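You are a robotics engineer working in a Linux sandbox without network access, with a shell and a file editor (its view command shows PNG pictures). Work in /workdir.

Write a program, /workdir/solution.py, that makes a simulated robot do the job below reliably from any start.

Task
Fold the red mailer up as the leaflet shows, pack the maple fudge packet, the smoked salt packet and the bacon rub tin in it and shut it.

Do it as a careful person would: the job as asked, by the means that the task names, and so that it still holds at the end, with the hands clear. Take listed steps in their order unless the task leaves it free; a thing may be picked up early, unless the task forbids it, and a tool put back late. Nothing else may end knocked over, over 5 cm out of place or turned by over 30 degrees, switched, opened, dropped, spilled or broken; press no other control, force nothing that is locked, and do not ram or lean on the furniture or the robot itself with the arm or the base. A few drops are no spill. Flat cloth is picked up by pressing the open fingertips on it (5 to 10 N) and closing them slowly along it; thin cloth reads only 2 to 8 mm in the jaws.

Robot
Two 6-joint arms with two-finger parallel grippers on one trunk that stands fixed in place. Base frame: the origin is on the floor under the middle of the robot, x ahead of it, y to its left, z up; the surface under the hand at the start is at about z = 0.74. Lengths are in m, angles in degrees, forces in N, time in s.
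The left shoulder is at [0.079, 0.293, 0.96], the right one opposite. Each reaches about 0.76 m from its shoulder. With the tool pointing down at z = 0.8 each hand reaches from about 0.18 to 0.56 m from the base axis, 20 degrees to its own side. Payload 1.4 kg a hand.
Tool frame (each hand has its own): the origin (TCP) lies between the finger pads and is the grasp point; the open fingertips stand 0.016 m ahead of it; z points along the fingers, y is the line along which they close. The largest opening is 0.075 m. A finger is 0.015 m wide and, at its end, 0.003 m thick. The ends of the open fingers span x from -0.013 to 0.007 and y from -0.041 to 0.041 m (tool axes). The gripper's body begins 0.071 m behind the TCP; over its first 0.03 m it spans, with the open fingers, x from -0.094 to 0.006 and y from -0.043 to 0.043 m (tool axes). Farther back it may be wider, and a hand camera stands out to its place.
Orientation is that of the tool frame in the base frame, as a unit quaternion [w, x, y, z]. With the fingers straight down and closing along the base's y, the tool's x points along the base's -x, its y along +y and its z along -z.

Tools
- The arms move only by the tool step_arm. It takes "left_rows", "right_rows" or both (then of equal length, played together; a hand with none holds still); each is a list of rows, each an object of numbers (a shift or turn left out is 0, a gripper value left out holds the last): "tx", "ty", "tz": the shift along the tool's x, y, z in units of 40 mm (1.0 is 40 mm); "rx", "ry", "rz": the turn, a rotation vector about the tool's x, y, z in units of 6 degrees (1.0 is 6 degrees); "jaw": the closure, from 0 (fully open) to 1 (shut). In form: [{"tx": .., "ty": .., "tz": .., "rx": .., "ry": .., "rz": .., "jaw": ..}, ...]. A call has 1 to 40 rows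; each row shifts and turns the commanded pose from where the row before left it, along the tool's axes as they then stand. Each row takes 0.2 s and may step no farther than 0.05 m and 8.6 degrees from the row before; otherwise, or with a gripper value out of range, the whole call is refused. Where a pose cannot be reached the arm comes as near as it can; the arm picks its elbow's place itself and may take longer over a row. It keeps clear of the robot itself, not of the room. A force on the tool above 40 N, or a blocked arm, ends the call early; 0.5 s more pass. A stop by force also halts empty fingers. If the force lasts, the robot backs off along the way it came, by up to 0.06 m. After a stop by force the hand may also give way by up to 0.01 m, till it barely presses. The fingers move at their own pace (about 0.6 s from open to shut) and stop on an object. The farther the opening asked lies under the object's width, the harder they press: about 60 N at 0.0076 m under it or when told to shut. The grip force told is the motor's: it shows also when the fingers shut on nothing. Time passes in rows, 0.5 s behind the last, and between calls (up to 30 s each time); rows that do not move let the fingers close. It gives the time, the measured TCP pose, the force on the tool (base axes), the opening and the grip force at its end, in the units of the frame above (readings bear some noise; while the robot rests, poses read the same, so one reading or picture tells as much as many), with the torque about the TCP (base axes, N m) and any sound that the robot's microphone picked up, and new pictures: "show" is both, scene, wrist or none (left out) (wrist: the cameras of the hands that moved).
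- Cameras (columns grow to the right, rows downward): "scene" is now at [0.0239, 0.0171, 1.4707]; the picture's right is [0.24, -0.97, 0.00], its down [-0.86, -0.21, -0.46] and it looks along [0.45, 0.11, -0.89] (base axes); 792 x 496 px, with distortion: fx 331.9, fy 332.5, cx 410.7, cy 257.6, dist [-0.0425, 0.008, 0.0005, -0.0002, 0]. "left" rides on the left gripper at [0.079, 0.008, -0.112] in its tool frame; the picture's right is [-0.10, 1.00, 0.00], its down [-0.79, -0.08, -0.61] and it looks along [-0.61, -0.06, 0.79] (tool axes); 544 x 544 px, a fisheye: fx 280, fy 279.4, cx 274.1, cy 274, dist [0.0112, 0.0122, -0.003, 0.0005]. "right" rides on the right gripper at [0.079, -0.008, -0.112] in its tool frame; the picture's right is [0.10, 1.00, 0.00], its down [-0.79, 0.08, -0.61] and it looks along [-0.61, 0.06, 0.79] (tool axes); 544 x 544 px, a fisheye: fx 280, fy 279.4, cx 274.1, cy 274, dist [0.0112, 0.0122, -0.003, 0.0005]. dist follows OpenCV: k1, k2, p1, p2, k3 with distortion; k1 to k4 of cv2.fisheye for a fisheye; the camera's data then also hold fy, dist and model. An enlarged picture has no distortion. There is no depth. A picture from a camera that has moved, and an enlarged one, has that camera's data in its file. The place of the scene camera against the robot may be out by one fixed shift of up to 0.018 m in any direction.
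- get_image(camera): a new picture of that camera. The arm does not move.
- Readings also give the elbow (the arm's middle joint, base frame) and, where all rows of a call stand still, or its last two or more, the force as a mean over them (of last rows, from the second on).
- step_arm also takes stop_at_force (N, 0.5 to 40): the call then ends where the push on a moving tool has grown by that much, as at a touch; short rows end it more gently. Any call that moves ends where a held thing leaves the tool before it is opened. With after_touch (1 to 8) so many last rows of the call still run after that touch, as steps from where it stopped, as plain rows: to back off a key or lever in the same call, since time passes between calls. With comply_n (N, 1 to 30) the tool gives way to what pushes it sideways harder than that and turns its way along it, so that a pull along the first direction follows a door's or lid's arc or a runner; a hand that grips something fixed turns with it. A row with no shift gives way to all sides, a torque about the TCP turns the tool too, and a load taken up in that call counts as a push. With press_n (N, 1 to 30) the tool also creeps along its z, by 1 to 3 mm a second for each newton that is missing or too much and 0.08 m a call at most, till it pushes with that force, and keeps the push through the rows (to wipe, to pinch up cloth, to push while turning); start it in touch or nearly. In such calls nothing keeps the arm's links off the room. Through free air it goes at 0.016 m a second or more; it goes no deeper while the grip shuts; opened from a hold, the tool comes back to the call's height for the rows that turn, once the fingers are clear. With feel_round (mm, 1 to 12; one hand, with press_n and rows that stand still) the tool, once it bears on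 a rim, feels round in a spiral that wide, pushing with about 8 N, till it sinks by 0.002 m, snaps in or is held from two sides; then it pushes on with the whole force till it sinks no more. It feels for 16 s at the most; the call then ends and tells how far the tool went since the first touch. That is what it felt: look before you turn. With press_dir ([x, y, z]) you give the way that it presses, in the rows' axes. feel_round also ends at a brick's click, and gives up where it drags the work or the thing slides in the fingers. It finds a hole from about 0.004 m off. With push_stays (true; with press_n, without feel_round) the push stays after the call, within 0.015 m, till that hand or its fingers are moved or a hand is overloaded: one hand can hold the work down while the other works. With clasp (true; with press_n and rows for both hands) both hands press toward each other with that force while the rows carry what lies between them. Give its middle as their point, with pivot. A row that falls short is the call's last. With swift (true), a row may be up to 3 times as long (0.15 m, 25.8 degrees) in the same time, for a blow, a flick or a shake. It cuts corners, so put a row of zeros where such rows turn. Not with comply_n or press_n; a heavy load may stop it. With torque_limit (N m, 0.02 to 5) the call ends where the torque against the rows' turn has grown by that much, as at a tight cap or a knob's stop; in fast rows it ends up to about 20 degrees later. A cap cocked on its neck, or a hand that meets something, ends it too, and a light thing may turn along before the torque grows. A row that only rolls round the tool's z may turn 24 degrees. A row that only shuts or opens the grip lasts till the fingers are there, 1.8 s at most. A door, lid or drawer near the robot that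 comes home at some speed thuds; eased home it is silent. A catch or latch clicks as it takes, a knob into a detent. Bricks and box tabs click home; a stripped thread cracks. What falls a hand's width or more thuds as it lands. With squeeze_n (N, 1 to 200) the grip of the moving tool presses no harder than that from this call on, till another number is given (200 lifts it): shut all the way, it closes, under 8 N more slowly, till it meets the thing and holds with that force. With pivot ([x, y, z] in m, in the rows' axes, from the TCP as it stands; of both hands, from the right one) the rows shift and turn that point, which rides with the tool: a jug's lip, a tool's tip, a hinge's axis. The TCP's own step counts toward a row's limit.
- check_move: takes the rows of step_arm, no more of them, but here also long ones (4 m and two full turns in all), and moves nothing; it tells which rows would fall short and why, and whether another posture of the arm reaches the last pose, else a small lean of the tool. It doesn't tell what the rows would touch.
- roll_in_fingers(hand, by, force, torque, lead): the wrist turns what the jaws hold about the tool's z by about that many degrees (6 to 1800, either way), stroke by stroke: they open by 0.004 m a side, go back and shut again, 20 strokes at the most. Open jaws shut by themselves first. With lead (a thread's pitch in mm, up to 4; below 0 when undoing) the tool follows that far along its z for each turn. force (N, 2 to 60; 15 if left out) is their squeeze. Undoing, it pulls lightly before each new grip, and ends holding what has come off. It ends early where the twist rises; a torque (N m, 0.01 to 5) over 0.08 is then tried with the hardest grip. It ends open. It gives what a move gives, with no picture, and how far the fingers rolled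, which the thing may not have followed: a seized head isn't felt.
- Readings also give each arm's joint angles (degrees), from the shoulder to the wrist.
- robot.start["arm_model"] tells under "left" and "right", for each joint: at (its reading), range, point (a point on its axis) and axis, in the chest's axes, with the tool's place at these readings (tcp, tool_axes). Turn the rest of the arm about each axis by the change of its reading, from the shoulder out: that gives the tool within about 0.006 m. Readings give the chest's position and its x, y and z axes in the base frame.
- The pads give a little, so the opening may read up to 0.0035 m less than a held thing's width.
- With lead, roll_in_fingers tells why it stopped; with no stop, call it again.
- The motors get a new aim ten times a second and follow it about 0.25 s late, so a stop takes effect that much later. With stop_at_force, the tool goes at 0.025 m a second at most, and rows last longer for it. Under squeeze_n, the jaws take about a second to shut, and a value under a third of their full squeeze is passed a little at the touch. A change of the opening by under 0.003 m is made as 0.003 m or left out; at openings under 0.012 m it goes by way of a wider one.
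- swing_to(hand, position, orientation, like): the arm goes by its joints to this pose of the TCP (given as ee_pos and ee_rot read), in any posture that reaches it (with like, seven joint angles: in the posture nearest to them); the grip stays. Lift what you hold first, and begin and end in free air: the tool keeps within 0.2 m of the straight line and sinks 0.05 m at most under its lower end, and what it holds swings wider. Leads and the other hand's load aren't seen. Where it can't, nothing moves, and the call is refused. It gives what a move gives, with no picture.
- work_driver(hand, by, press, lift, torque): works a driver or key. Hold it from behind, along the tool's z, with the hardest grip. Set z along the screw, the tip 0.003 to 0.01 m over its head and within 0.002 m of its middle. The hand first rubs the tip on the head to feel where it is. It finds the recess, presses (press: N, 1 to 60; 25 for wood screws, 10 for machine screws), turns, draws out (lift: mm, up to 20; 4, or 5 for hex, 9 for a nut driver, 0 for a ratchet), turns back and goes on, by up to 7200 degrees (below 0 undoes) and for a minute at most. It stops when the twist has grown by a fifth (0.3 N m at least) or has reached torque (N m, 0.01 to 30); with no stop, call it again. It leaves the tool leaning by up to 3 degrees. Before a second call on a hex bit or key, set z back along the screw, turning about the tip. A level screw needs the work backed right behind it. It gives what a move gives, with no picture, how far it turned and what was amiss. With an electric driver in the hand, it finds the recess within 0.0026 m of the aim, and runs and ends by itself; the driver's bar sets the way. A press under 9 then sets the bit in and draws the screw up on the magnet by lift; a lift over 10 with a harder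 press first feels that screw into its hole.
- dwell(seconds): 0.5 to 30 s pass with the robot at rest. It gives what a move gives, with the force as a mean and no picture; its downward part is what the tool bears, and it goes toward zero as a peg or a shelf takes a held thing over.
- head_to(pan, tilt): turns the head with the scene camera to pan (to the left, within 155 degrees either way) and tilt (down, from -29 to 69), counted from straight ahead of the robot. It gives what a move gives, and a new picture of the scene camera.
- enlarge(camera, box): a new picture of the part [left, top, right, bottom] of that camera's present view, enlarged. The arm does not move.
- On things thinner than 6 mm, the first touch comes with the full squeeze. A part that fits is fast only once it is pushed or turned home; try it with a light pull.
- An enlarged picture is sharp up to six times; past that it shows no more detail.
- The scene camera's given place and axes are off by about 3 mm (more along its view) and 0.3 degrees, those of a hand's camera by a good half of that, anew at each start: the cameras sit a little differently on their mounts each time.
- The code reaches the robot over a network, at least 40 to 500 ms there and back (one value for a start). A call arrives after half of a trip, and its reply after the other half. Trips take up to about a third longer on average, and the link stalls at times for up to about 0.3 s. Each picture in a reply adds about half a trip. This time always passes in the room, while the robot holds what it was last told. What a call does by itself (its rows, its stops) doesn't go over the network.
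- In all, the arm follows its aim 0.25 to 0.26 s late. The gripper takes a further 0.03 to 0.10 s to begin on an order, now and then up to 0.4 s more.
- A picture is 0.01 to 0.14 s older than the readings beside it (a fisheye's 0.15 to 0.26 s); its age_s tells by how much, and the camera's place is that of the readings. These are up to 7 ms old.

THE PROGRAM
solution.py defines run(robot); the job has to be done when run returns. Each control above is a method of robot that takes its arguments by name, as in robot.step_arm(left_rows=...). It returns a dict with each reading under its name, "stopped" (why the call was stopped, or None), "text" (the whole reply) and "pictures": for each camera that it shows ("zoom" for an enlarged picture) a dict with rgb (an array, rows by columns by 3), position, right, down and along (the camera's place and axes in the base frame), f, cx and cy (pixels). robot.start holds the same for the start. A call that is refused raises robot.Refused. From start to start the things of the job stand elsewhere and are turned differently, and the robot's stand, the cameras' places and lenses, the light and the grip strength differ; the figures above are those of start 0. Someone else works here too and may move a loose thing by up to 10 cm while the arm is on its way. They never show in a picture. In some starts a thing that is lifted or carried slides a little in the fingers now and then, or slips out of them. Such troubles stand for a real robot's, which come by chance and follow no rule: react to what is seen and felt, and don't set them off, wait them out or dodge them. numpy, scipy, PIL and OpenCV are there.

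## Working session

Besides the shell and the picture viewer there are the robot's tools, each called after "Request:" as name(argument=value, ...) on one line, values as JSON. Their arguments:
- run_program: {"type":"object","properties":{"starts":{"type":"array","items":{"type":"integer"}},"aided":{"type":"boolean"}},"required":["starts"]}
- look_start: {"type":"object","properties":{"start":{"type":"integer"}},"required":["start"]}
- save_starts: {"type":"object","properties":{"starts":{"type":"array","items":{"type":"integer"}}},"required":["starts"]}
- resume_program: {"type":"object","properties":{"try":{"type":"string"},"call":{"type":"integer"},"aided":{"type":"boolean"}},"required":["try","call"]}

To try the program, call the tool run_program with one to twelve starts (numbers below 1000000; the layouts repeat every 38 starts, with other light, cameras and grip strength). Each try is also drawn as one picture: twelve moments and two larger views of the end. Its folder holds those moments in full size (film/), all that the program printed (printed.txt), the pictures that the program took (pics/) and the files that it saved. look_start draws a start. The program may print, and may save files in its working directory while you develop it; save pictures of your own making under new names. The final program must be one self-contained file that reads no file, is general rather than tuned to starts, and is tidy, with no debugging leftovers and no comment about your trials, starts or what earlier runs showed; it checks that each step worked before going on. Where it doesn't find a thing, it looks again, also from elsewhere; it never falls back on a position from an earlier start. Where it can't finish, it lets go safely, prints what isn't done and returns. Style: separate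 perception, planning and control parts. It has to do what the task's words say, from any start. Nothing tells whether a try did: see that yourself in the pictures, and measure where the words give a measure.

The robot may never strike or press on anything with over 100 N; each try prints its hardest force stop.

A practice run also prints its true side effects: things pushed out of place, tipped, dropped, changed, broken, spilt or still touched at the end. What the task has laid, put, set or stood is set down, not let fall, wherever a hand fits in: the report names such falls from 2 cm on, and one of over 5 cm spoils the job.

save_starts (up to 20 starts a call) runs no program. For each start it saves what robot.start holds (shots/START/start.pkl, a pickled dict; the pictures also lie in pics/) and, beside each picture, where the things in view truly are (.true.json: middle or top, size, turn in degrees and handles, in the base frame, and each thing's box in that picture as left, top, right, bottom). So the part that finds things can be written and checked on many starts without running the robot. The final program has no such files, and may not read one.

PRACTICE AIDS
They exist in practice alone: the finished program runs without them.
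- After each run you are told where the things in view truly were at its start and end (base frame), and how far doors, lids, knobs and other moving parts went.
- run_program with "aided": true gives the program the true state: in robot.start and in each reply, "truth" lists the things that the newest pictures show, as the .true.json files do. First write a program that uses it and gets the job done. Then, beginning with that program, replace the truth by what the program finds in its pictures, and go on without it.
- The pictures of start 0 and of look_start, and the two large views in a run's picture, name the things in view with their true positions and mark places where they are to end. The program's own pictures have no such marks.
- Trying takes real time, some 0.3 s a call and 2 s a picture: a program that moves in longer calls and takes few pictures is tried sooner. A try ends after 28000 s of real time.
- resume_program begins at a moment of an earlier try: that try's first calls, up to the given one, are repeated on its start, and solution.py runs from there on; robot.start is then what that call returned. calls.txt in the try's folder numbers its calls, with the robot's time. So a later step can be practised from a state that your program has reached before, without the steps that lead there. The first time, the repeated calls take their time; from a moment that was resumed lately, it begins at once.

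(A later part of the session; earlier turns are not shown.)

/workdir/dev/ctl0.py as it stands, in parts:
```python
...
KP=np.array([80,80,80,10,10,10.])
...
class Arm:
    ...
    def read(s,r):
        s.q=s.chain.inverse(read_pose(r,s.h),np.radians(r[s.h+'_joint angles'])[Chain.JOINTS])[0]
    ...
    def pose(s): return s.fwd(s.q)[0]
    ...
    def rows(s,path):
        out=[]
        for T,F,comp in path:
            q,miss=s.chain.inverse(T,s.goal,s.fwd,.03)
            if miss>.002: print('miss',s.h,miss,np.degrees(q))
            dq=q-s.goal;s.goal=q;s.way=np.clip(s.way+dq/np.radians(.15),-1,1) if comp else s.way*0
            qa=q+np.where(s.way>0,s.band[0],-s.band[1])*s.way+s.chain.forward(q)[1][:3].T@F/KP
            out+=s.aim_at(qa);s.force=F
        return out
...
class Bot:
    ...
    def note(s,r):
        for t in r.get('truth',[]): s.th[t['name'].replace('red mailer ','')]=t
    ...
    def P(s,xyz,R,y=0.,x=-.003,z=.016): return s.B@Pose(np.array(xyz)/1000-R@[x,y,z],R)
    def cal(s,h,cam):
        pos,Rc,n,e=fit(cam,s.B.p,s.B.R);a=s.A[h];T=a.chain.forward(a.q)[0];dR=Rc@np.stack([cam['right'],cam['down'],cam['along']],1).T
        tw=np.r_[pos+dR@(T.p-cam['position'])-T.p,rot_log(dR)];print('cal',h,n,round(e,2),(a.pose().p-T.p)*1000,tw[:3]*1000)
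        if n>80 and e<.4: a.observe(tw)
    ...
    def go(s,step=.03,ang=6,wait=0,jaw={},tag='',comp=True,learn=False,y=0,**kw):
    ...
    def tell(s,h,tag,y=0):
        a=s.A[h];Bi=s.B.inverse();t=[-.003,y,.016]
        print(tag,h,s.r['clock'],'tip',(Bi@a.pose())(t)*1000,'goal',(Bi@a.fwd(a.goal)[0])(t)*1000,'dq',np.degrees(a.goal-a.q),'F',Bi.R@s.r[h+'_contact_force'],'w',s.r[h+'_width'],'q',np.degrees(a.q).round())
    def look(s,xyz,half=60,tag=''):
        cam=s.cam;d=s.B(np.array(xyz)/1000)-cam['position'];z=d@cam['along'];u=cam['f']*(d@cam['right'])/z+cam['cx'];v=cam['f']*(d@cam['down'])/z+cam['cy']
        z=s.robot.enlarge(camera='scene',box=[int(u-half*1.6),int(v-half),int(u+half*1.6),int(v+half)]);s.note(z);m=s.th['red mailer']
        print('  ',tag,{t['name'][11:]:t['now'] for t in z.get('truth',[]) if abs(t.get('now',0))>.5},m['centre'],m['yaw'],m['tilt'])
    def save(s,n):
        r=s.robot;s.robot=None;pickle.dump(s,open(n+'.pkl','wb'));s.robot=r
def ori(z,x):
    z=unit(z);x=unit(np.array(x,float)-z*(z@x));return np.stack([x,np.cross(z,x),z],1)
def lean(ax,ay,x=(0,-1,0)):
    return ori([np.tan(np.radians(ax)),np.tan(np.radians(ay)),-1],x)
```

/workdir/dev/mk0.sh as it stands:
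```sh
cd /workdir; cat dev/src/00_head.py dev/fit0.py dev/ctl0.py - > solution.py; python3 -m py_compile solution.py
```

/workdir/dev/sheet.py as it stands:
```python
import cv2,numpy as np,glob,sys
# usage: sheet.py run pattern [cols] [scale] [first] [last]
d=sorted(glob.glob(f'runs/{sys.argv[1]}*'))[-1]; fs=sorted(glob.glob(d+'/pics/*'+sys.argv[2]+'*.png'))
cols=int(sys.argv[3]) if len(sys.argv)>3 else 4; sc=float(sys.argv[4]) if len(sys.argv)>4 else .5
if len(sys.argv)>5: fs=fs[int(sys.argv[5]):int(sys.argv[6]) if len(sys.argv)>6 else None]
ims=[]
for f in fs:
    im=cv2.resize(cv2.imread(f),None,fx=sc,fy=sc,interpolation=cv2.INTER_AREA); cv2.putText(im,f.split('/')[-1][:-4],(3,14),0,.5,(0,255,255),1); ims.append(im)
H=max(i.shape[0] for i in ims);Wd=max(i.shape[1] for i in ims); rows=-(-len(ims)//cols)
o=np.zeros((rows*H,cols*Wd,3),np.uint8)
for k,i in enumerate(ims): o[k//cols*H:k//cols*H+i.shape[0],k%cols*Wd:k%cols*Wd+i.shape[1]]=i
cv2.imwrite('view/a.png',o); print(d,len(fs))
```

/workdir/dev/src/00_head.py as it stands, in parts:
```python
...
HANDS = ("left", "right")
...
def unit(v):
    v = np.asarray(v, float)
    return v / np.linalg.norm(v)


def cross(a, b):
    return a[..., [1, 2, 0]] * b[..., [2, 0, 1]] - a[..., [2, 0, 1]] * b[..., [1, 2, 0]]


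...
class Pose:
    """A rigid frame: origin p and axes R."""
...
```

```bash
cd /workdir; head -c 3500 runs/007*/printed.txt; python3 dev/sheet.py 007 zoom 4 .5
```

```text
cal left 285 0.15 [0. 0. 0.] [2.  6.4 1.1]
cal right 287 0.14 [0. 0. 0.] [ 1.1  7.7 -1. ]
above left 2.9 tip [-59.9  -0.9  66.8] goal [-60.   0.  70.] dq [-0.1 -0.6  0.5 -0.4 -0.2 -0.1] F [-4.5 -9.1  0.8] w 0.0 q [24. 51. 69. 52. 72. 20.]
above right 2.9 tip [221.   -0.   62.9] goal [219.7   0.   66.5] dq [ 0.1 -0.6  0.1  0.1 -0.3 -0.2] F [-1.2 -7.3  1.5] w 0.0749 q [-1. 44. 87. 53. 65.  5.]
cal left 275 0.19 [ 4.8 10.1 -0.7] [ 0.2 10.  -2.5]
cal right 283 0.12 [7.3 7.5 0.6] [-2.8 -1.5 -4.7]
near left 5.6 tip [ 6.  -0.1 25.5] goal [ 6.6  0.  25.3] dq [ 0.1 -0.1  0.2 -0.3  0.   0.1] F [-4.5 -8.3  1.8] w 0.0 q [26. 58. 68. 44. 72. 23.]
near right 5.6 tip [239.8  -1.1   8.1] goal [238.   0.   8.] dq [ 0.2  0.1 -0.2 -0.1 -0.1  0.1] F [ 1.8 -7.8  2.9] w 0.0749 q [ 2. 50. 85. 48. 64.  8.]
cal left 164 0.12 [ 0.2 10.  -3. ] [ 1.2  9.7 -2. ]
cal right 241 0.13 [-0.9 -0.4 -3. ] [-1.6 -3.1 -4. ]
hold left 7.6 tip [-34.9  -0.3  -1.8] goal [-30.   0.   3.] dq [-0.1 -0.3 -0.2 -0.1 -1.8  0. ] F [-0.1  6.3 19. ] w 0.0 q [27. 60. 69. 42. 74. 23.]
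table right 9.0 tip [240.   -0.9  -0.5] goal [236.   0.   0.] dq [ 0.4  0.1 -0.2 -0.1 -0.4  0.3] F [ 2.2 -8.1  5.5] w 0.0749 q [ 2. 51. 85. 46. 64.  8.]
    {} [0.456, 0.002, 0.741] -93.0 0
push right 10.5 tip [229.1   0.   -0.1] goal [230.   0.  -0.] dq [-0.2 -0.1  0.2 -0.2 -0.2  0. ] F [ 5.6 -8.8  4.2] w 0.0749 q [ 4. 51. 85. 46. 64.  9.]
    {} [0.456, 0.002, 0.741] -93.0 0
lift right 11.6 tip [229.   -0.2   0.2] goal [230.    0.    2.3] dq [-0.2 -0.3  0.   0.2 -0.1 -0.1] F [ 5.8  1.1 -3.6] w 0.0749 q [ 4. 51. 85. 46. 64.  9.]
    {} [0.456, 0.002, 0.741] -93.0 0
lift right 12.9 tip [228.8   0.    4.1] goal [229.8   0.    6.9] dq [-0.2 -0.4  0.1  0.3 -0.1 -0.1] F [ 5.   0.7 -3.8] w 0.0749 q [ 4. 50. 85. 47. 64.  9.]
    {'right outer wall': 1.4} [0.456, 0.002, 0.741] -93.0 0
lift right 14.5 tip [228.3  -0.1  13.8] goal [229.    0.   16.1] dq [-0.1 -0.3  0.   0.3 -0.1 -0.2] F [ 3.5 -0.8 -4. ] w 0.0749 q [ 4. 49. 84. 48. 64. 10.]
    {'right inner wall': 2.3, 'right wall top': 2.6, 'right outer wall': 3.6} [0.456, 0.002, 0.741] -93.0 0
lift right 16.4 tip [210.9  -2.2  29.1] goal [226.1   0.   31.9] dq [-1.  -0.7 -0.1  0.9  2.6 -0.5] F [ 1.4 -0.7 -4.2] w 0.0749 q [ 5. 48. 83. 50. 62. 10.]
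    {'right inner wall': 0.7} [0.456, 0.002, 0.741] -93.0 0
lift right 17.9 tip [205.5  -0.8  49.6] goal [206.8   0.   50.7] dq [ 0.  -0.3  0.1 -0.   0.6  0.1] F [ 1.5 -0.2 -3.8] w 0.0749 q [ 6. 46. 82. 53. 64. 13.]
    {'right inner wall': 0.7} [0.456, 0.002, 0.741] -93.0 0
lift right 20.0 tip [183.9  -1.3  82.9] goal [182.9   0.   84.9] dq [ 0.2  0.  -0.5  0.3  0.1 -0.1] F [ 1.6  0.8 -3.6] w 0.0749 q [ 9. 43. 78. 58. 65. 16.]
    {'right inner wall': 0.7} [0.456, 0.002, 0.741] -93.0 0
lift right 22.1 tip [139.5  -0.2 110.6] goal [139.    0.  112.8] dq [-0.  -0.2 -0.2  0.2 -0.2 -0.1] F [  3.6 -10.5  -1.9] w 0.0749 q [15. 44. 71. 62. 65. 22.]
    {'right inner wall': 0.7} [0.456, 0.002, 0.741] -93.0 0
lift right 24.0 tip [ 98.2  -1.1 120. ] goal [ 98.   0. 120.] dq [-0.   0.3 -0.5  0.2  0.   0.1] F [  4.1 -10.3  -1.4] w 0.0749 q [20. 46. 65. 64. 66. 27.]
    {} [0.456, 0.002, 0.741] -93.0 0
lift right 26.0 tip [ 57.9  -2.2 113.2] goal [ 57.    0.  112.8] dq [-0.1  0.2 -0.2 -0.4 -0.3  0. ] F [  6.4 -11.   -2.2] w 0.0749 q [24. 50. 58. 64. 67. 32.]
    {} [0.456, 0.002, 0.741] -93.0 0
off right 27.7 tip [ 93.5   1.8 197. ] goal [ 94.7  -0.  196.5] dq [-0.1 -0.1  0.3  0.2 -0.1 -0.1] F [-1.2  5.2 -1. ] w 0.0749 q [16. 43. 56. 77runs/007_start17 13
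```

View /workdir/view/a.png

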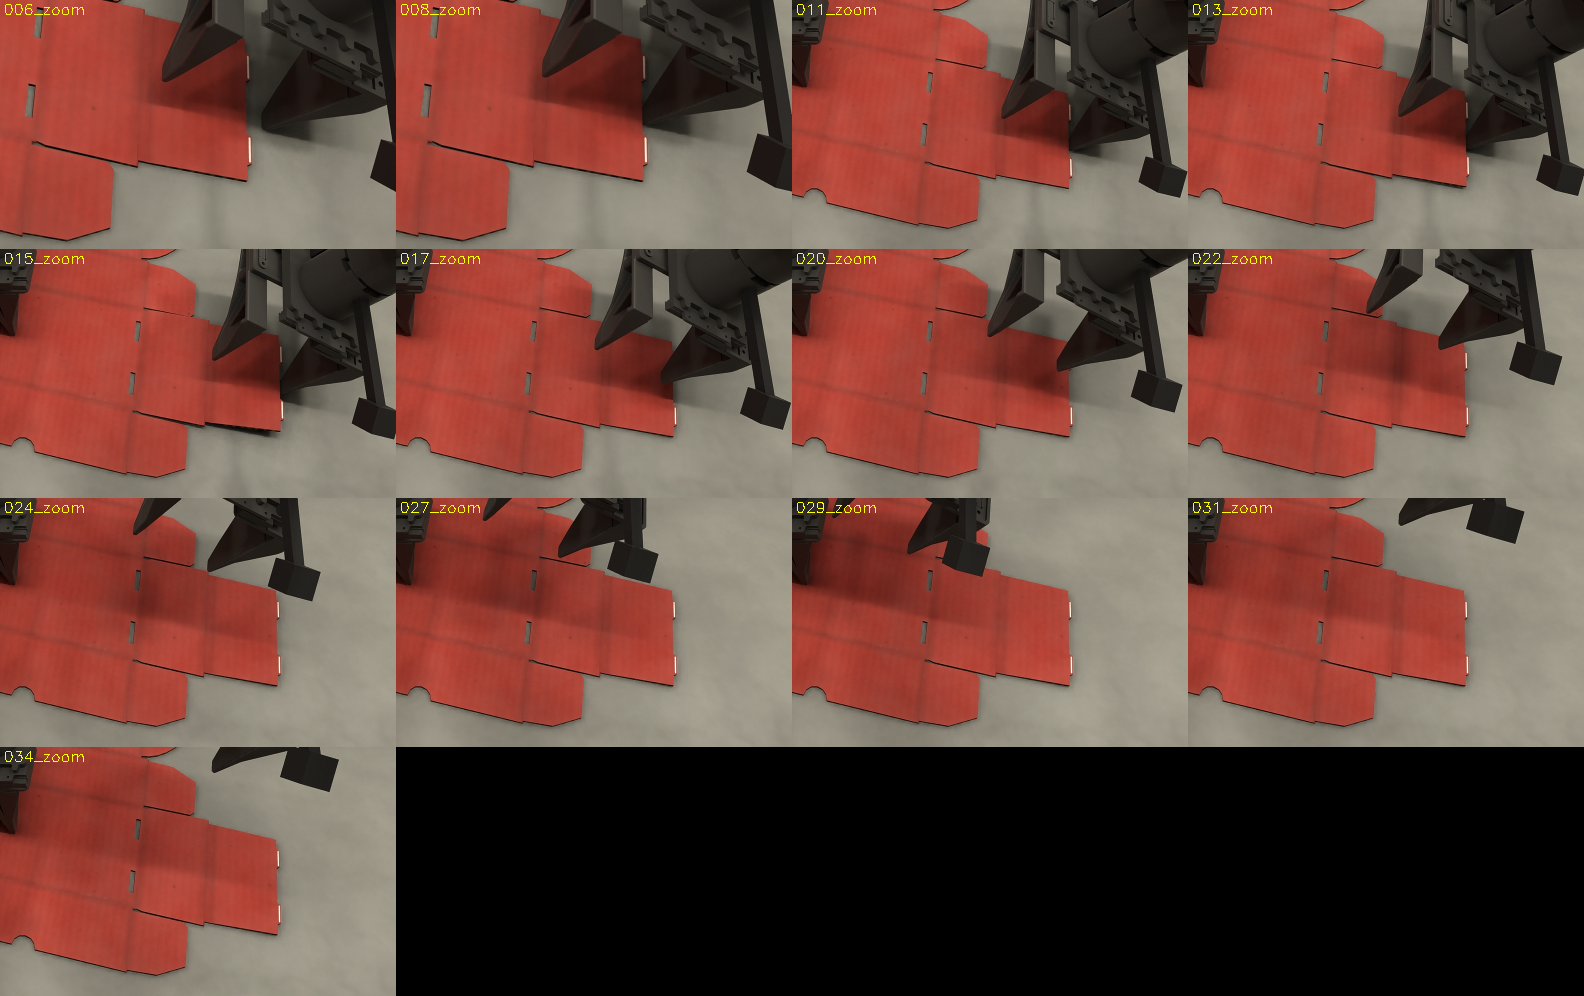

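```bash
cd /workdir; python3 - <<'E'
s=open('dev/ctl0.py').read()
s=s.replace("r=s.robot;s.robot=None;pickle.dump(s,open(n+'.pkl','wb'));s.robot=r","pickle.dump((s.robot.start['arm_model'],s.log),open(n+'.pkl','wb'))")
open('dev/ctl0.py','w').write(s)
E
sh dev/mk0.sh <<'E'
def run(robot):
    b=Bot(robot);P=b.P
    for h in HANDS: b.cal(h,robot.start['pictures'][h])
    RL=lean(30,0);RR=lean(0,20,(1,0,0));y=-.039
    b.go(left=P((-80,0,70),RL),right=P((55,-130,50),RR,y),jaw={'left':1},wait=2,learn=True,show='wrist')
    for h in HANDS: b.cal(h,b.r['pictures'][h])
    b.go(left=P((-70,-20,12),RL),right=P((55,-125,8),RR,y),wait=2,step=.01,tag='near',learn=True,show='wrist',y=y)
    for h in HANDS: b.cal(h,b.r['pictures'][h])
    b.go(left=(P((-70,-20,3),RL),(0,0,-15)),step=.004,wait=1,tag='hold')
    b.go(right=[(P((55,-123,0),RR,y),(0,0,-4)),(P((55,-119,0),RR,y),(0,7,-3))],step=.003,wait=1,tag='push',y=y);b.look((50,-100,0),40)
    def arc(a,r,N):
        a=np.radians(a);d=np.array([0,-np.cos(a),np.sin(a)]);return (P(d*r+[55,-56.5,0],RR,y),-d*N)
    b.go(right=[arc(a,62,7) for a in(5,10,20,30)],step=.006,tag='lift',y=y);b.look((50,-80,20),40)
    b.go(right=[arc(40,58,4),arc(50,50,0)],step=.006,tag='lift',y=y);b.look((50,-80,20),40)
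    b.go(right=[arc(a,50,0) for a in(60,75,90)],step=.006,tag='lift',y=y);b.look((50,-80,20),40)
    b.go(right=[arc(a,50,0) for a in(75,60,45,30,15)],step=.01,tag='back',y=y);b.look((50,-80,20),40)
    robot.dwell(seconds=5);b.look((50,-80,20),40)
    b.go(right=[arc(a,50,0) for a in(30,45,60,75,90,105,120)],step=.01,tag='lift',y=y);b.look((50,-80,20),40)
    b.go(right=[arc(a,50,0) for a in(105,90,75,60,45,30)],step=.01,tag='back',y=y);b.look((50,-80,20),40)
    robot.dwell(seconds=5);b.look((50,-80,20),40)
    robot.dwell(seconds=25);b.look((50,-80,20),40);b.save('s')
E
```

```text
(no output)
```

Request:
run_program(starts=[17], aided=true)

```text
start 17: the program ran to its end; ended at 63 s after 23 calls; force stops 0; side effects: gift box is still touched; picture: runs/008_start17/film.png
truly, at the start (base frame, m): red mailer middle [0.456, 0.002, 0.741], turned -93.0 degrees; maple fudge packet middle [0.568, 0.217, 0.749], turned 133.0 degrees; red mailer inside top [0.46, 0.002, 0.743], turned -93.0 degrees; smoked salt packet middle [0.448, 0.338, 0.749], turned -59.0 degrees; bacon rub tin middle [0.681, -0.278, 0.749], turned 152.0 degrees; red mailer right front ear middle [0.364, -0.114, 0.741], turned to -0.0 degrees (shut 90.0, open 0.0); red mailer left front ear middle [0.375, 0.126, 0.741], turned to -0.0 degrees (shut 90.0, open 0.0); red mailer left inner wall middle [0.465, 0.201, 0.741], turned to 0.0 degrees (shut 90.0, open 0.0); red mailer left wall top middle [0.464, 0.167, 0.741], turned to 0.0 degrees (shut 90.0, open 0.0); red mailer front wall middle [0.369, 0.006, 0.741], turned to 0.0 degrees (shut 90.0, open 0.0); red mailer right outer wall middle [0.45, -0.128, 0.741], turned to -0.0 degrees (shut 90.0, open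 0.0); red mailer right wall top middle [0.449, -0.163, 0.741], turned to 0.0 degrees (shut 90.0, open 0.0); red mailer left outer wall middle [0.462, 0.132, 0.741], turned to -0.0 degrees (shut 90.0, open 0.0); red mailer right inner wall middle [0.447, -0.197, 0.741], turned to 0.0 degrees (shut 90.0, open 0.0); red mailer right back ear middle [0.537, -0.122, 0.741], turned to 0.0 degrees (shut 90.0, open 0.0); red mailer left back ear middle [0.548, 0.118, 0.741], turned to 0.0 degrees (shut 90.0, open 0.0)
truly, at the end (base frame, m): red mailer middle [0.458, 0.002, 0.741], turned -92.0 degrees; maple fudge packet middle [0.568, 0.217, 0.749], turned 133.0 degrees; red mailer inside top [0.462, 0.002, 0.743], turned -92.0 degrees; smoked salt packet middle [0.448, 0.338, 0.749], turned -59.0 degrees; bacon rub tin middle [0.681, -0.278, 0.749], turned 152.0 degrees; red mailer left outer wall middle [0.462, 0.132, 0.742], turned to 0.1 degrees (shut 90.0, open 0.0); red mailer left front ear middle [0.375, 0.125, 0.742], turned to 0.0 degrees (shut 90.0, open 0.0); red mailer front wall middle [0.37, 0.005, 0.742], turned to 0.8 degrees (shut 90.0, open 0.0); red mailer right front ear middle [0.367, -0.115, 0.742], turned to 0.0 degrees (shut 90.0, open 0.0); red mailer left wall top middle [0.463, 0.167, 0.742], turned to -0.0 degrees (shut 90.0, open 0.0); red mailer left back ear middle [0.548, 0.119, 0.742], turned to 0.0 degrees (shut 90.0, open 0.0); red mailer left inner wall middle [0.464, 0.201, 0.742], turned to -0.0 degrees (shut 90.0, open 0.0); red mailer back wall middle [0.546, -0.001, 0.742], turned to -0.0 degrees (shut 90.0, open 0.0); red mailer right outer wall middle [0.453, -0.128, 0.742], turned to 0.1 degrees (shut 90.0, open 0.0); red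 mailer right wall top middle [0.452, -0.163, 0.742], turned to -0.0 degrees (shut 90.0, open 0.0); red mailer right inner wall middle [0.451, -0.197, 0.742], turned to -0.0 degrees (shut 90.0, open 0.0)
truly, parts that move: red mailer right front ear turns from 90 (shut) to 0 (open) degrees: -0 at the start, -0 to -0 on the way, 0 at the end; red mailer left front ear turns from 90 (shut) to 0 (open) degrees: -0 at the start, -0 to -0 on the way, 0 at the end; red mailer left inner wall turns from 90 (shut) to 0 (open) degrees: 0 at the start, 0 to 0 on the way, -0 at the end; red mailer left wall top turns from 90 (shut) to 0 (open) degrees: 0 at the start, 0 to 0 on the way, -0 at the end; red mailer front wall turns from 90 (shut) to 0 (open) degrees: 0 at the start, 0 to 0.9 on the way, 0.8 at the end; red mailer right outer wall turns from 90 (shut) to 0 (open) degrees: -0 at the start, -0 to 0.1 on the way, 0.1 at the end; red mailer right wall top turns from 90 (shut) to 0 (open) degrees: 0 at the start, 0 to 0 on the way, -0 at the end; red mailer left outer wall turns from 90 (shut) to 0 (open) degrees: -0 at the start, -0 to 0.1 on the way, 0.1 at the end
cal left 285 0.15 [0. 0. 0.] [2.  6.4 1.1]
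cal right 287 0.14 [0. 0. 0.] [ 1.1  7.7 -1. ]
cal left 258 0.13 [ 4.5 10.  -0.5] [ 1.4  8.3 -1.1]
cal right 162 0.11 [ 1.4 14.1  3. ] [-4.9 14.2 -0.3]
near left 6.8 tip [-36.5 -21.1  31.8] goal [-36.2 -20.   31.5] dq [-0.1  0.1  0.1 -0.5 -0.3  0. ] F [-1.3  0.1  3.1] w 0.0 q [19. 51. 87. 32. 62. 17.]
near right 6.8 tip [  57.2 -127.3    6.6] goal [  55. -125.    8.] dq [-0.1  0.  -0.4 -0.2  0.2  0.2] F [-0.3 -1.2  4.1] w 0.0749 q [ 58.  37. 118.  20. 106. -29.]
cal left 219 0.16 [ 1.1  8.  -1.1] [ 1.4  8.5 -0.8]
cal right 99 0.13 [-2.8 14.2  1.4] [-4.9 14.8  0.8]
hold left 8.7 tip [-74.7 -24.8  -1.5] goal [-70. -20.   3.] dq [-0.1 -0.2 -0.2 -1.  -1.4  0.2] F [-2.   1.5 19.1] w 0.0 q [19. 52. 87. 31. 63. 17.]
push right 10.7 tip [  50.7 -114.6   -0.1] goal [  55. -119.    0.] dq [ 0.3 -0.4  0.6  0.8  0.1  0.2] F [ 3.3 -8.8  4.7] w 0.0749 q [ 57.  39. 116.  18. 106. -30.]
    {} [0.458, 0.002, 0.741] -92.0 0
lift right 12.7 tip [  53.8 -113.5   15.6] goal [  55.  -110.2   31. ] dq [ 0.1 -1.8 -1.   2.8  1.5  0.7] F [-0.6 -5.  -8.9] w 0.0749 q [ 56.  36. 116.  22. 104. -31.]
    {'front wall': 0.9} [0.458, 0.002, 0.741] -92.0 0
lift right 14.4 tip [  58.  -112.    19.5] goal [ 55.  -88.6  38.3] dq [-1.1 -1.4 -0.7 -1.7  3.8 -1.2] F [ 3.8 -8.4 -1.6] w 0.0749 q [ 54.  36. 112.  28. 102. -33.]
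    {'front wall': 0.9} [0.458, 0.002, 0.741] -92.0 0
lift right 16.7 tip [ 51.3 -60.3  46.5] goal [ 55.  -56.5  50. ] dq [-0.3 -0.3  0.   0.1  1.  -0.2] F [ 3.6 -4.4  1. ] w 0.0749 q [ 49.  36. 106.  30. 104. -38.]
    {'front wall': 0.9} [0.458, 0.002, 0.741] -92.0 0
back right 19.5 tip [ 55.9 -99.6  28.5] goal [  55.  -104.8   12.9] dq [-0.1  1.7  0.7 -2.3 -2.   0.6] F [-0.2 -0.3 13.9] w 0.0745 q [ 55.  35. 114.  24. 108. -32.]
    {'front wall': 0.9} [0.458, 0.002, 0.741] -92.0 0
    {'front wall': 0.9} [0.458, 0.002, 0.741] -92.0 0
lift right 28.7 tip [ 54.7 -31.5  44. ] goal [ 55.  -31.5  43.3] dq [-0.1  0.1 -0.   0.  -0.1 -0.3] F [ 4.5 -5.8  1.4] w 0.0749 q [ 46.  39. 102.  30. 104. -40.]
    {'front wall': 0.9} [0.458, 0.002, 0.741] -92.0 0
back right 31.9 tip [ 56.6 -97.1  26.9] goal [ 55.  -99.8  25. ] dq [ 0.4  0.1  0.3 -0.6 -0.1  0.5] F [0.8 1.5 5. ] w 0.0749 q [ 54.  35. 113.  24. 106. -33.]
    {'front wall': 0.9} [0.458, 0.002, 0.741] -92.0 0
    {'front wall': 0.9} [0.458, 0.002, 0.741] -92.0 0
    {'front wall': 0.8} [0.458, 0.002, 0.741] -92.0 0
```

```bash
cd /workdir; python3 dev/sheet.py 008 zoom 4 .5
```

```text
runs/008_start17 10
```

View /workdir/view/a.png

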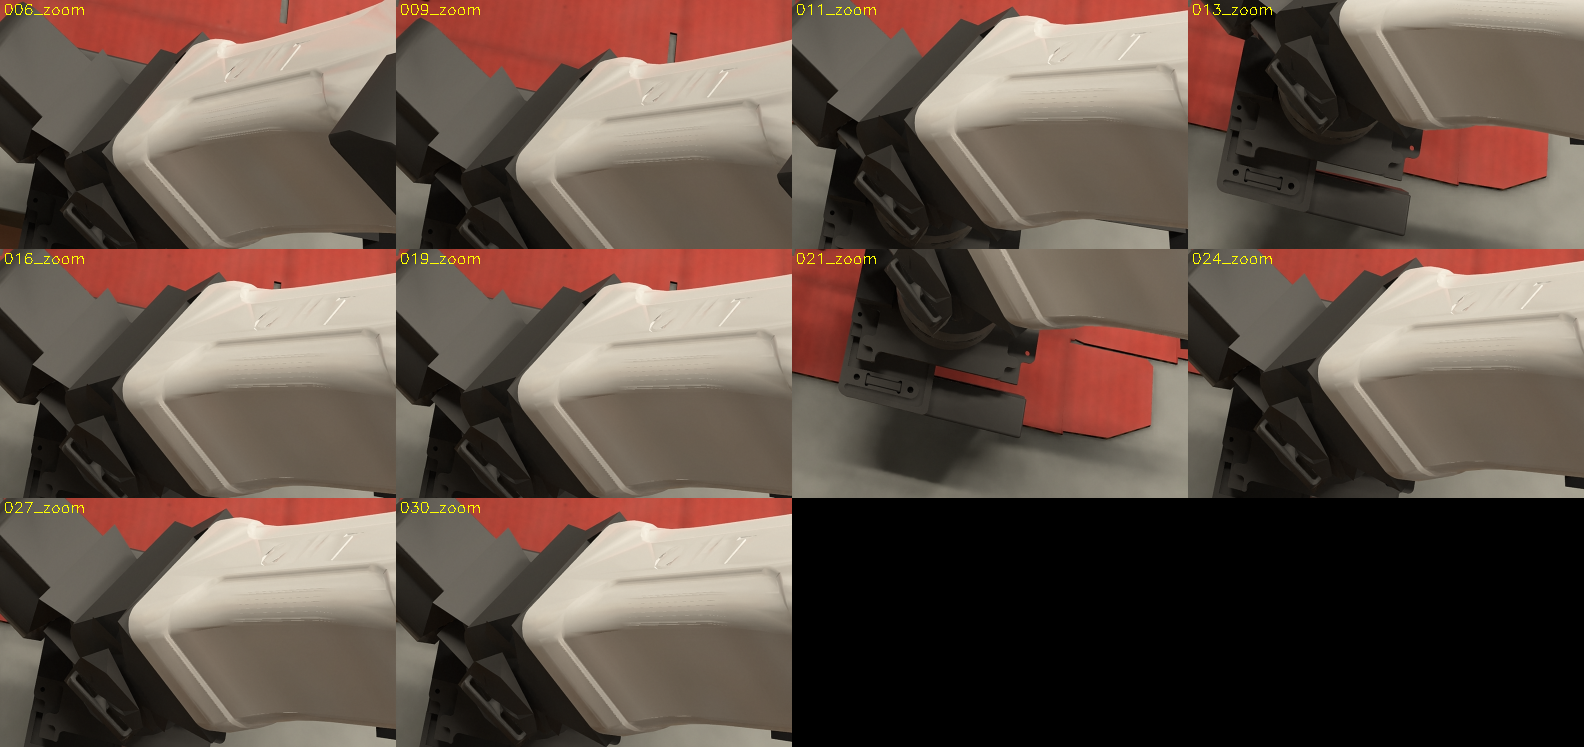

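```bash
cd /workdir; sh dev/mk0.sh <<'E'
def run(robot):
    b=Bot(robot);P=b.P;out=[]
    for h in HANDS: b.cal(h,robot.start['pictures'][h])
    b.go(right=Pose([.3,-.4,1.0],np.diag([-1.,1,-1])))
    c=b.cam['position'];p=np.array([.36,0.0,1.0]);v=unit(p+[0,.05,0]-c);z=unit(np.cross(v,[0,0,1]));w=np.cross(z,v)
    for R,j,yy,half in((ori(z,w),0,0,85),(ori(z,v*-1),0,0,85),(ori(z,-v),1,0,85),(ori(z,-v),.9,0,20),(ori(z,w),1,0,20)):
        if half<30: p=np.array([.36,0.0,1.0]);v=unit(p-c);z2=unit(np.cross(v,[0,0,1]));R=ori(z2,R[:,0])
        b.go(left=Pose(p,R),jaw={'left':j},wait=4,tag='p',show='wrist');wr=b.r['pictures']['left']
        T=b.A['left'].pose();cam=b.cam;d=T([0,0,-.07 if half>30 else 0])-c;zz=d@cam['along'];u=cam['f']*(d@cam['right'])/zz+cam['cx'];vv=cam['f']*(d@cam['down'])/zz+cam['cy']
        zm=robot.enlarge(camera='scene',box=[int(u-half*1.6),int(vv-half),int(u+half*1.6),int(vv+half)])['pictures']['zoom']
        out.append((T.p,T.R,zm,wr,b.r['left_width']))
    pickle.dump(out,open('g.pkl','wb'))
E
```

```text
(no output)
```

Request:
run_program(starts=[17], aided=true)

```text
start 17: the program ran to its end; ended at 24 s after 11 calls; force stops 0; side effects: none; picture: runs/009_start17/film.png
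truly, at the start (base frame, m): red mailer middle [0.456, 0.002, 0.741], turned -93.0 degrees; maple fudge packet middle [0.568, 0.217, 0.749], turned 133.0 degrees; red mailer inside top [0.46, 0.002, 0.743], turned -93.0 degrees; smoked salt packet middle [0.448, 0.338, 0.749], turned -59.0 degrees; bacon rub tin middle [0.681, -0.278, 0.749], turned 152.0 degrees; red mailer right front ear middle [0.364, -0.114, 0.741], turned to -0.0 degrees (shut 90.0, open 0.0); red mailer left front ear middle [0.375, 0.126, 0.741], turned to -0.0 degrees (shut 90.0, open 0.0); red mailer left inner wall middle [0.465, 0.201, 0.741], turned to 0.0 degrees (shut 90.0, open 0.0); red mailer left wall top middle [0.464, 0.167, 0.741], turned to 0.0 degrees (shut 90.0, open 0.0); red mailer front wall middle [0.369, 0.006, 0.741], turned to 0.0 degrees (shut 90.0, open 0.0); red mailer right outer wall middle [0.45, -0.128, 0.741], turned to -0.0 degrees (shut 90.0, open 0.0); red mailer right wall top middle [0.449, -0.163, 0.741], turned to 0.0 degrees (shut 90.0, open 0.0); red mailer left outer wall middle [0.462, 0.132, 0.741], turned to -0.0 degrees (shut 90.0, open 0.0); red mailer right inner wall middle [0.447, -0.197, 0.741], turned to 0.0 degrees (shut 90.0, open 0.0); red mailer right back ear middle [0.537, -0.122, 0.741], turned to 0.0 degrees (shut 90.0, open 0.0); red mailer left back ear middle [0.548, 0.118, 0.741], turned to 0.0 degrees (shut 90.0, open 0.0)
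truly, at the end (base frame, m): red mailer middle [0.456, 0.002, 0.741], turned -93.0 degrees; maple fudge packet middle [0.568, 0.217, 0.749], turned 133.0 degrees; red mailer inside top [0.46, 0.002, 0.743], turned -93.0 degrees; smoked salt packet middle [0.448, 0.338, 0.749], turned -59.0 degrees; bacon rub tin middle [0.681, -0.278, 0.749], turned 152.0 degrees; red mailer front wall middle [0.369, 0.006, 0.741], turned to 0.0 degrees (shut 90.0, open 0.0); red mailer right front ear middle [0.364, -0.114, 0.741], turned to -0.0 degrees (shut 90.0, open 0.0); red mailer left front ear middle [0.375, 0.126, 0.741], turned to -0.0 degrees (shut 90.0, open 0.0); red mailer right outer wall middle [0.45, -0.128, 0.741], turned to -0.0 degrees (shut 90.0, open 0.0); red mailer left outer wall middle [0.462, 0.132, 0.741], turned to -0.0 degrees (shut 90.0, open 0.0); red mailer back wall middle [0.544, -0.002, 0.741], turned to -0.0 degrees (shut 90.0, open 0.0); red mailer right wall top middle [0.449, -0.163, 0.741], turned to 0.0 degrees (shut 90.0, open 0.0); red mailer left wall top middle [0.464, 0.167, 0.741], turned to 0.0 degrees (shut 90.0, open 0.0); red mailer right inner wall middle [0.447, -0.197, 0.741], turned to 0.0 degrees (shut 90.0, open 0.0); red mailer right back ear middle [0.537, -0.122, 0.741], turned to 0.0 degrees (shut 90.0, open 0.0); red mailer left back ear middle [0.548, 0.118, 0.741], turned to 0.0 degrees (shut 90.0, open 0.0)
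truly, parts that move: red mailer right front ear turns from 90 (shut) to 0 (open) degrees: -0 at the start, -0 to -0 on the way, -0 at the end; red mailer left front ear turns from 90 (shut) to 0 (open) degrees: -0 at the start, -0 to -0 on the way, -0 at the end; red mailer left inner wall turns from 90 (shut) to 0 (open) degrees: 0 at the start, 0 to 0 on the way, 0 at the end; red mailer left wall top turns from 90 (shut) to 0 (open) degrees: 0 at the start, 0 to 0 on the way, 0 at the end; red mailer front wall turns from 90 (shut) to 0 (open) degrees: 0 at the start, 0 to 0 on the way, 0 at the end; red mailer right outer wall turns from 90 (shut) to 0 (open) degrees: -0 at the start, -0 to -0 on the way, -0 at the end; red mailer right wall top turns from 90 (shut) to 0 (open) degrees: 0 at the start, 0 to 0 on the way, 0 at the end; red mailer left outer wall turns from 90 (shut) to 0 (open) degrees: -0 at the start, -0 to -0 on the way, -0 at the end
6.1  15.1 116.3]
miss left 0.02322796377596811 [ 21.7  21.1 120.2  -1.   16.7 116.3]
miss left 0.0237633496948984 [ 21.9  20.2 122.6  -8.5  18.4 116.3]
miss left 0.023995881333597254 [ 22.2  19.5 125.  -16.2  20.1 116.3]
miss left 0.02390444705036228 [ 22.5  19.  127.5 -24.2  22.  116.3]
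miss left 0.02346863594938632 [ 22.8  18.9 129.9 -32.5  24.  116.3]
p left 14.4 tip [ 19.1 -93.2 253.8] goal [ 19.5 -92.2 254.7] dq [ 0.   0.1 -0.3 -0.3 -0.  -0.1] F [-0.1  6.4 -2.5] w 0.0749 q [ 23.  19. 130. -32.  24. 116.]
miss left 0.007822877960945074 [ 22.8  18.9 129.9 -32.5  24.  116.3]
miss left 0.01564575593341682 [ 22.8  18.9 129.9 -32.5  24.  116.3]
miss left 0.023468633928872475 [ 22.8  18.9 129.9 -32.5  24.  116.3]
p left 17.1 tip [ 19.4 -93.6 253.8] goal [ 19.5 -92.2 254.7] dq [-0.1  0.2 -0.2 -0.8 -0.1  0.2] F [ 0.2  6.1 -2.3] w 0.0 q [ 23.  19. 130. -32.  24. 116.]
miss left 0.005296184218924344 [ 22.7  20.6 128.3 -32.1  21.2 116.3]
miss left 0.010584997739627863 [ 22.6  22.2 126.7 -31.4  18.6 116.3]
miss left 0.015854639070713227 [ 22.6  23.8 125.  -30.5  16.  116.3]
p left 19.3 tip [ 20.9 -92.9 253.9] goal [ 20.8 -94.6 255.5] dq [ 0.  -0.2  0.2 -0.8 -0.2 -0.6] F [-0.3 -6.5  2.7] w 0.008 q [ 23.  24. 125. -30.  16. 117.]
miss left 0.0033394291272293686 [ 22.5  23.3 123.6 -23.3  15.4 116.3]
miss left 0.006562709391180581 [ 22.4  23.2 122.1 -16.2  14.7 116.3]
miss left 0.009644049220709505 [ 22.3  23.4 120.3  -9.2  13.8 116.3]
miss left 0.01256131093522511 [ 22.3  23.9 118.5  -2.3  12.8 116.3]
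miss left 0.015295500216237736 [ 22.2  24.6 116.6   4.5  11.6 116.3]
miss left 0.01783028445407145 [ 22.1  25.5 114.7  11.1  10.4 116.3]
miss left 0.020151232228236154 [ 22.1  26.5 112.9  17.6   9.1 116.3]
miss left 0.022245268435263046 [ 22.   27.6 111.1  24.    7.7 116.3]
miss left 0.024100080649685534 [ 22.   28.8 109.5  30.2   6.2 116.3]
miss left 0.025703546593723446 [ 22.1  30.  108.   36.3   4.6 116.3]
miss left 0.02709965429813351 [ 22.1  30.9 106.7  42.5   3.7 116.3]
miss left 0.028532562628364483 [ 22.1  31.6 105.2  49.    3.7 116.3]
miss left 0.030006851705564563 [ 22.   32.3 103.7  55.5   3.7 116.3]
miss left 0.03150325111136359 [ 22.   33.  102.3  61.9   3.7 116.3]
miss left 0.03300507279592461 [ 22.   33.9 100.8  68.2   3.7 116.3]
miss left 0.03449785552323811 [ 21.9  34.8  99.3  74.5   3.7 116.3]
p left 24.1 tip [  13.9 -100.7  253.8] goal [  13.1 -100.5  257.5] dq [-0.1 -0.1 -0.2  1.5 -0.6 -1.4] F [ 0.3 -6.3  1.4] w 0.0 q [ 22.  35.  99.  73.   4. 118.]
```

```bash
cd /workdir; cat > dev/g1.py <<'E'
import pickle,cv2,numpy as np
D=pickle.load(open('runs/009_start17/g.pkl','rb'));o=[]
for k,(p,R,c,wr,w) in enumerate(D):
    big=k<3;s=2.4 if big else 10;ax=0 if k in(0,4) else 1
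    z0,a0=(-270,-125) if big else(-40,-30)
    Z,A=np.meshgrid(z0+np.arange(760)/s,a0+np.arange(600)/s);P=np.zeros(Z.shape+(3,));P[...,2]=Z;P[...,ax]=A
    d=P/1000@R.T+p-c['position'];z=d@c['along'];u=c['f']*(d@c['right'])/z+c['cx'];v=c['f']*(d@c['down'])/z+c['cy']
    im=cv2.remap((255*(c['rgb'][...,::-1]/255)**.6).astype('u1'),u.astype('f4'),v.astype('f4'),1);g=20 if big else 5
    for t in range(-280,140,g):
        x=int((t-z0)*s);y=int((t-a0)*s);cv2.line(im,(x,0),(x,600),(160,160,0),1);cv2.line(im,(0,y),(760,y),(160,160,0),1);cv2.putText(im,str(t),(x+1,10),0,.35,(0,255,255));cv2.putText(im,str(t),(1,y-1),0,.35,(0,255,255))
    o.append(im)
cv2.imwrite('view/a.png',np.vstack([np.hstack(o[:2]),np.hstack(o[3:5][::-1])]))
E
python3 dev/g1.py
```

```text
(no output)
```

View /workdir/view/a.png

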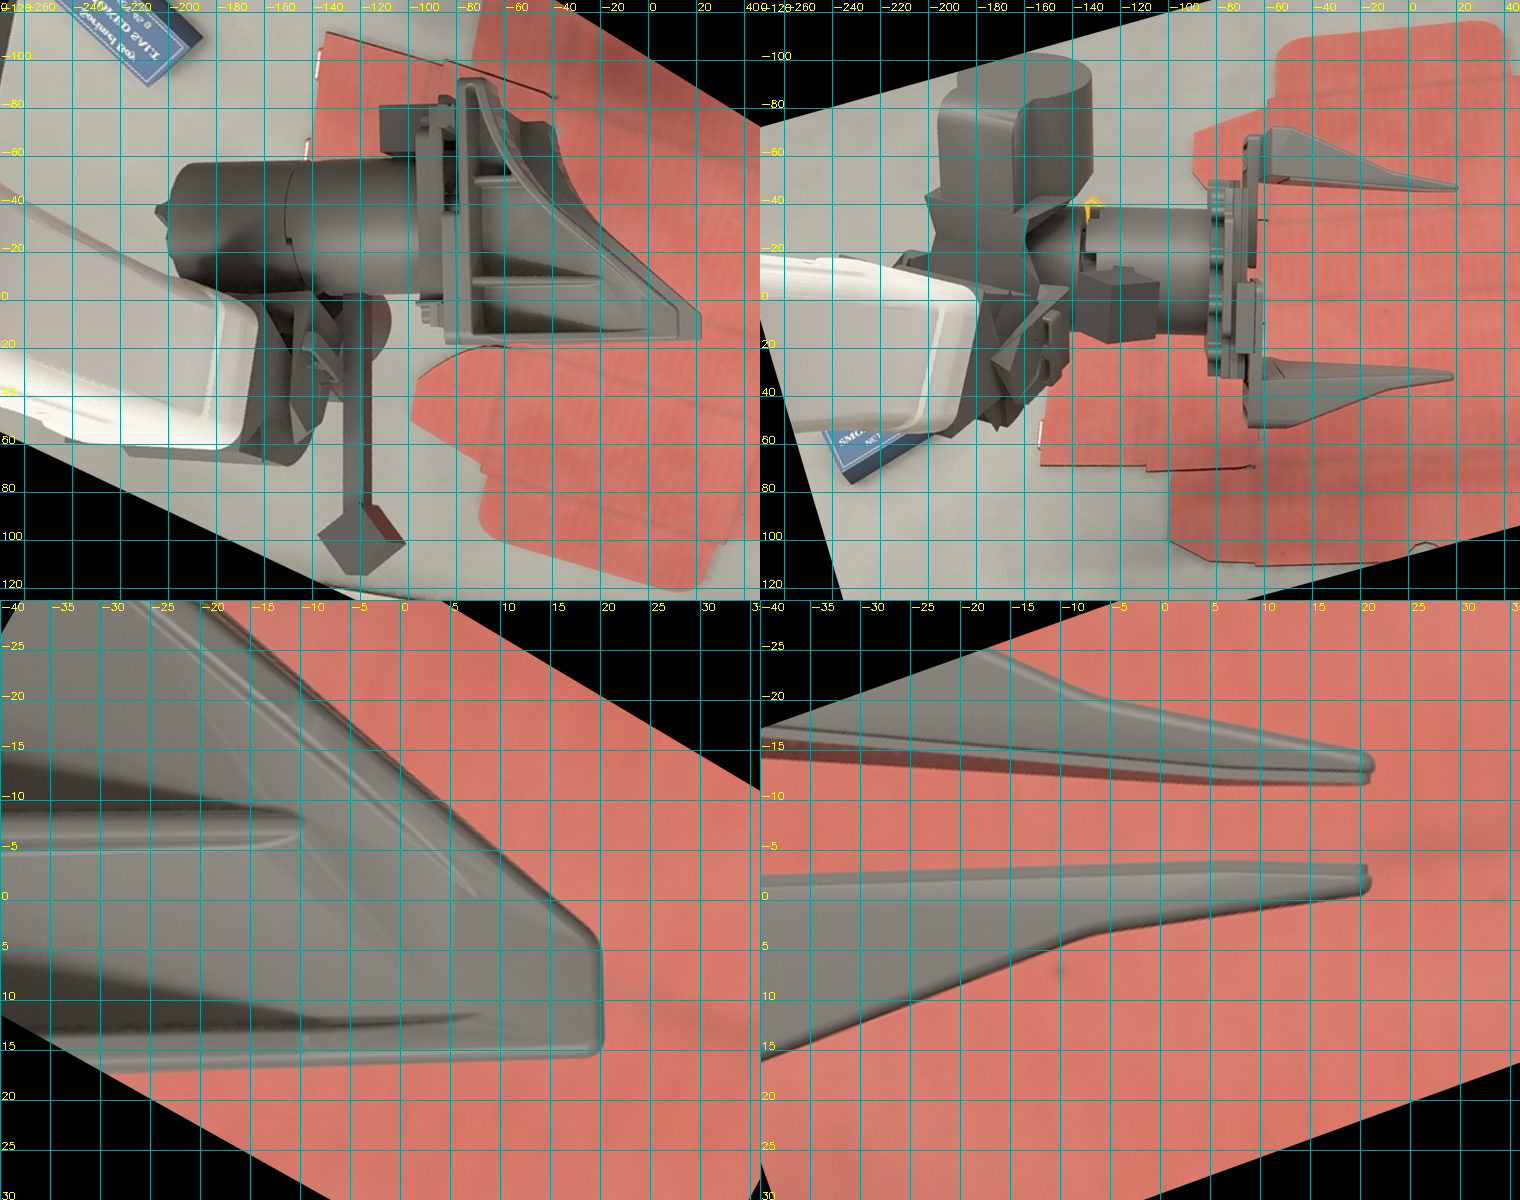

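```bash
cd /workdir
python3 - <<'E'
s=open('dev/ctl0.py').read()
s=s.replace("x=-.003","x=0.").replace("t=[-.003,y,.016]","t=[0,y,.016]").replace("if miss>.002: print('miss',s.h,miss,np.degrees(q))","if miss>.002 and T is path[-1][0]: print('miss',s.h,miss,np.degrees(q))")
s=s.replace("    def save(s,n):","""    def wl(s,h,tag=''):
        z=s.robot.get_image(camera=h);s.note(z);m=s.th['red mailer']
        print('  ',tag,{t['name'][11:]:t['now'] for t in z.get('truth',[]) if abs(t.get('now',0))>.5},m['centre'],m['yaw'],m['tilt'])
    def save(s,n):""")
open('dev/ctl0.py','w').write(s)
E
sh dev/mk0.sh <<'E'
def run(robot):
    b=Bot(robot);P=b.P
    for h in HANDS: b.cal(h,robot.start['pictures'][h])
    RL=lean(30,0);RR=lean(0,20,(1,0,0));y=.039
    b.go(left=P((-80,0,70),RL),right=P((55,-130,50),RR,y),jaw={'left':1},wait=2,learn=True,show='wrist')
    for h in HANDS: b.cal(h,b.r['pictures'][h])
    b.go(left=P((-70,-20,12),RL),right=P((55,-125,8),RR,y),wait=2,step=.01,tag='near',learn=True,show='wrist',y=y)
    for h in HANDS: b.cal(h,b.r['pictures'][h])
    b.go(left=(P((-70,-20,3),RL),(0,0,-15)),step=.004,wait=1,tag='hold')
    b.go(right=[(P((55,-123,0),RR,y),(0,0,-4)),(P((55,-119,0),RR,y),(0,7,-3))],step=.003,wait=1,tag='push',y=y);b.wl('right')
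    def arc(a,r,N):
        a=np.radians(a);d=np.array([0,-np.cos(a),np.sin(a)]);return (P(d*r+[55,-56.5,0],RR,y),-d*N)
    b.go(right=[arc(a,62,7) for a in(5,10,20,30)],step=.006,tag='lift',y=y);b.wl('right')
    b.go(right=[arc(40,58,4),arc(50,50,0)],step=.006,tag='lift',y=y);b.wl('right')
    b.go(right=[arc(a,50,0) for a in(60,75,90)],step=.006,tag='lift',y=y);b.wl('right')
    b.go(right=[arc(a,50,0) for a in(75,60,45,30,15)],step=.01,tag='back',y=y);b.wl('right')
    robot.dwell(seconds=5);b.wl('right')
    b.go(right=[arc(a,50,0) for a in(30,45,60,75,90,105,120)],step=.01,tag='lift',y=y);b.wl('right')
    b.go(right=[arc(a,50,0) for a in(105,90,75,60,45,30)],step=.01,tag='back',y=y);b.wl('right')
    robot.dwell(seconds=5);b.wl('right')
    robot.dwell(seconds=25);b.wl('right');b.save('s')
E
```

```text
(no output)
```

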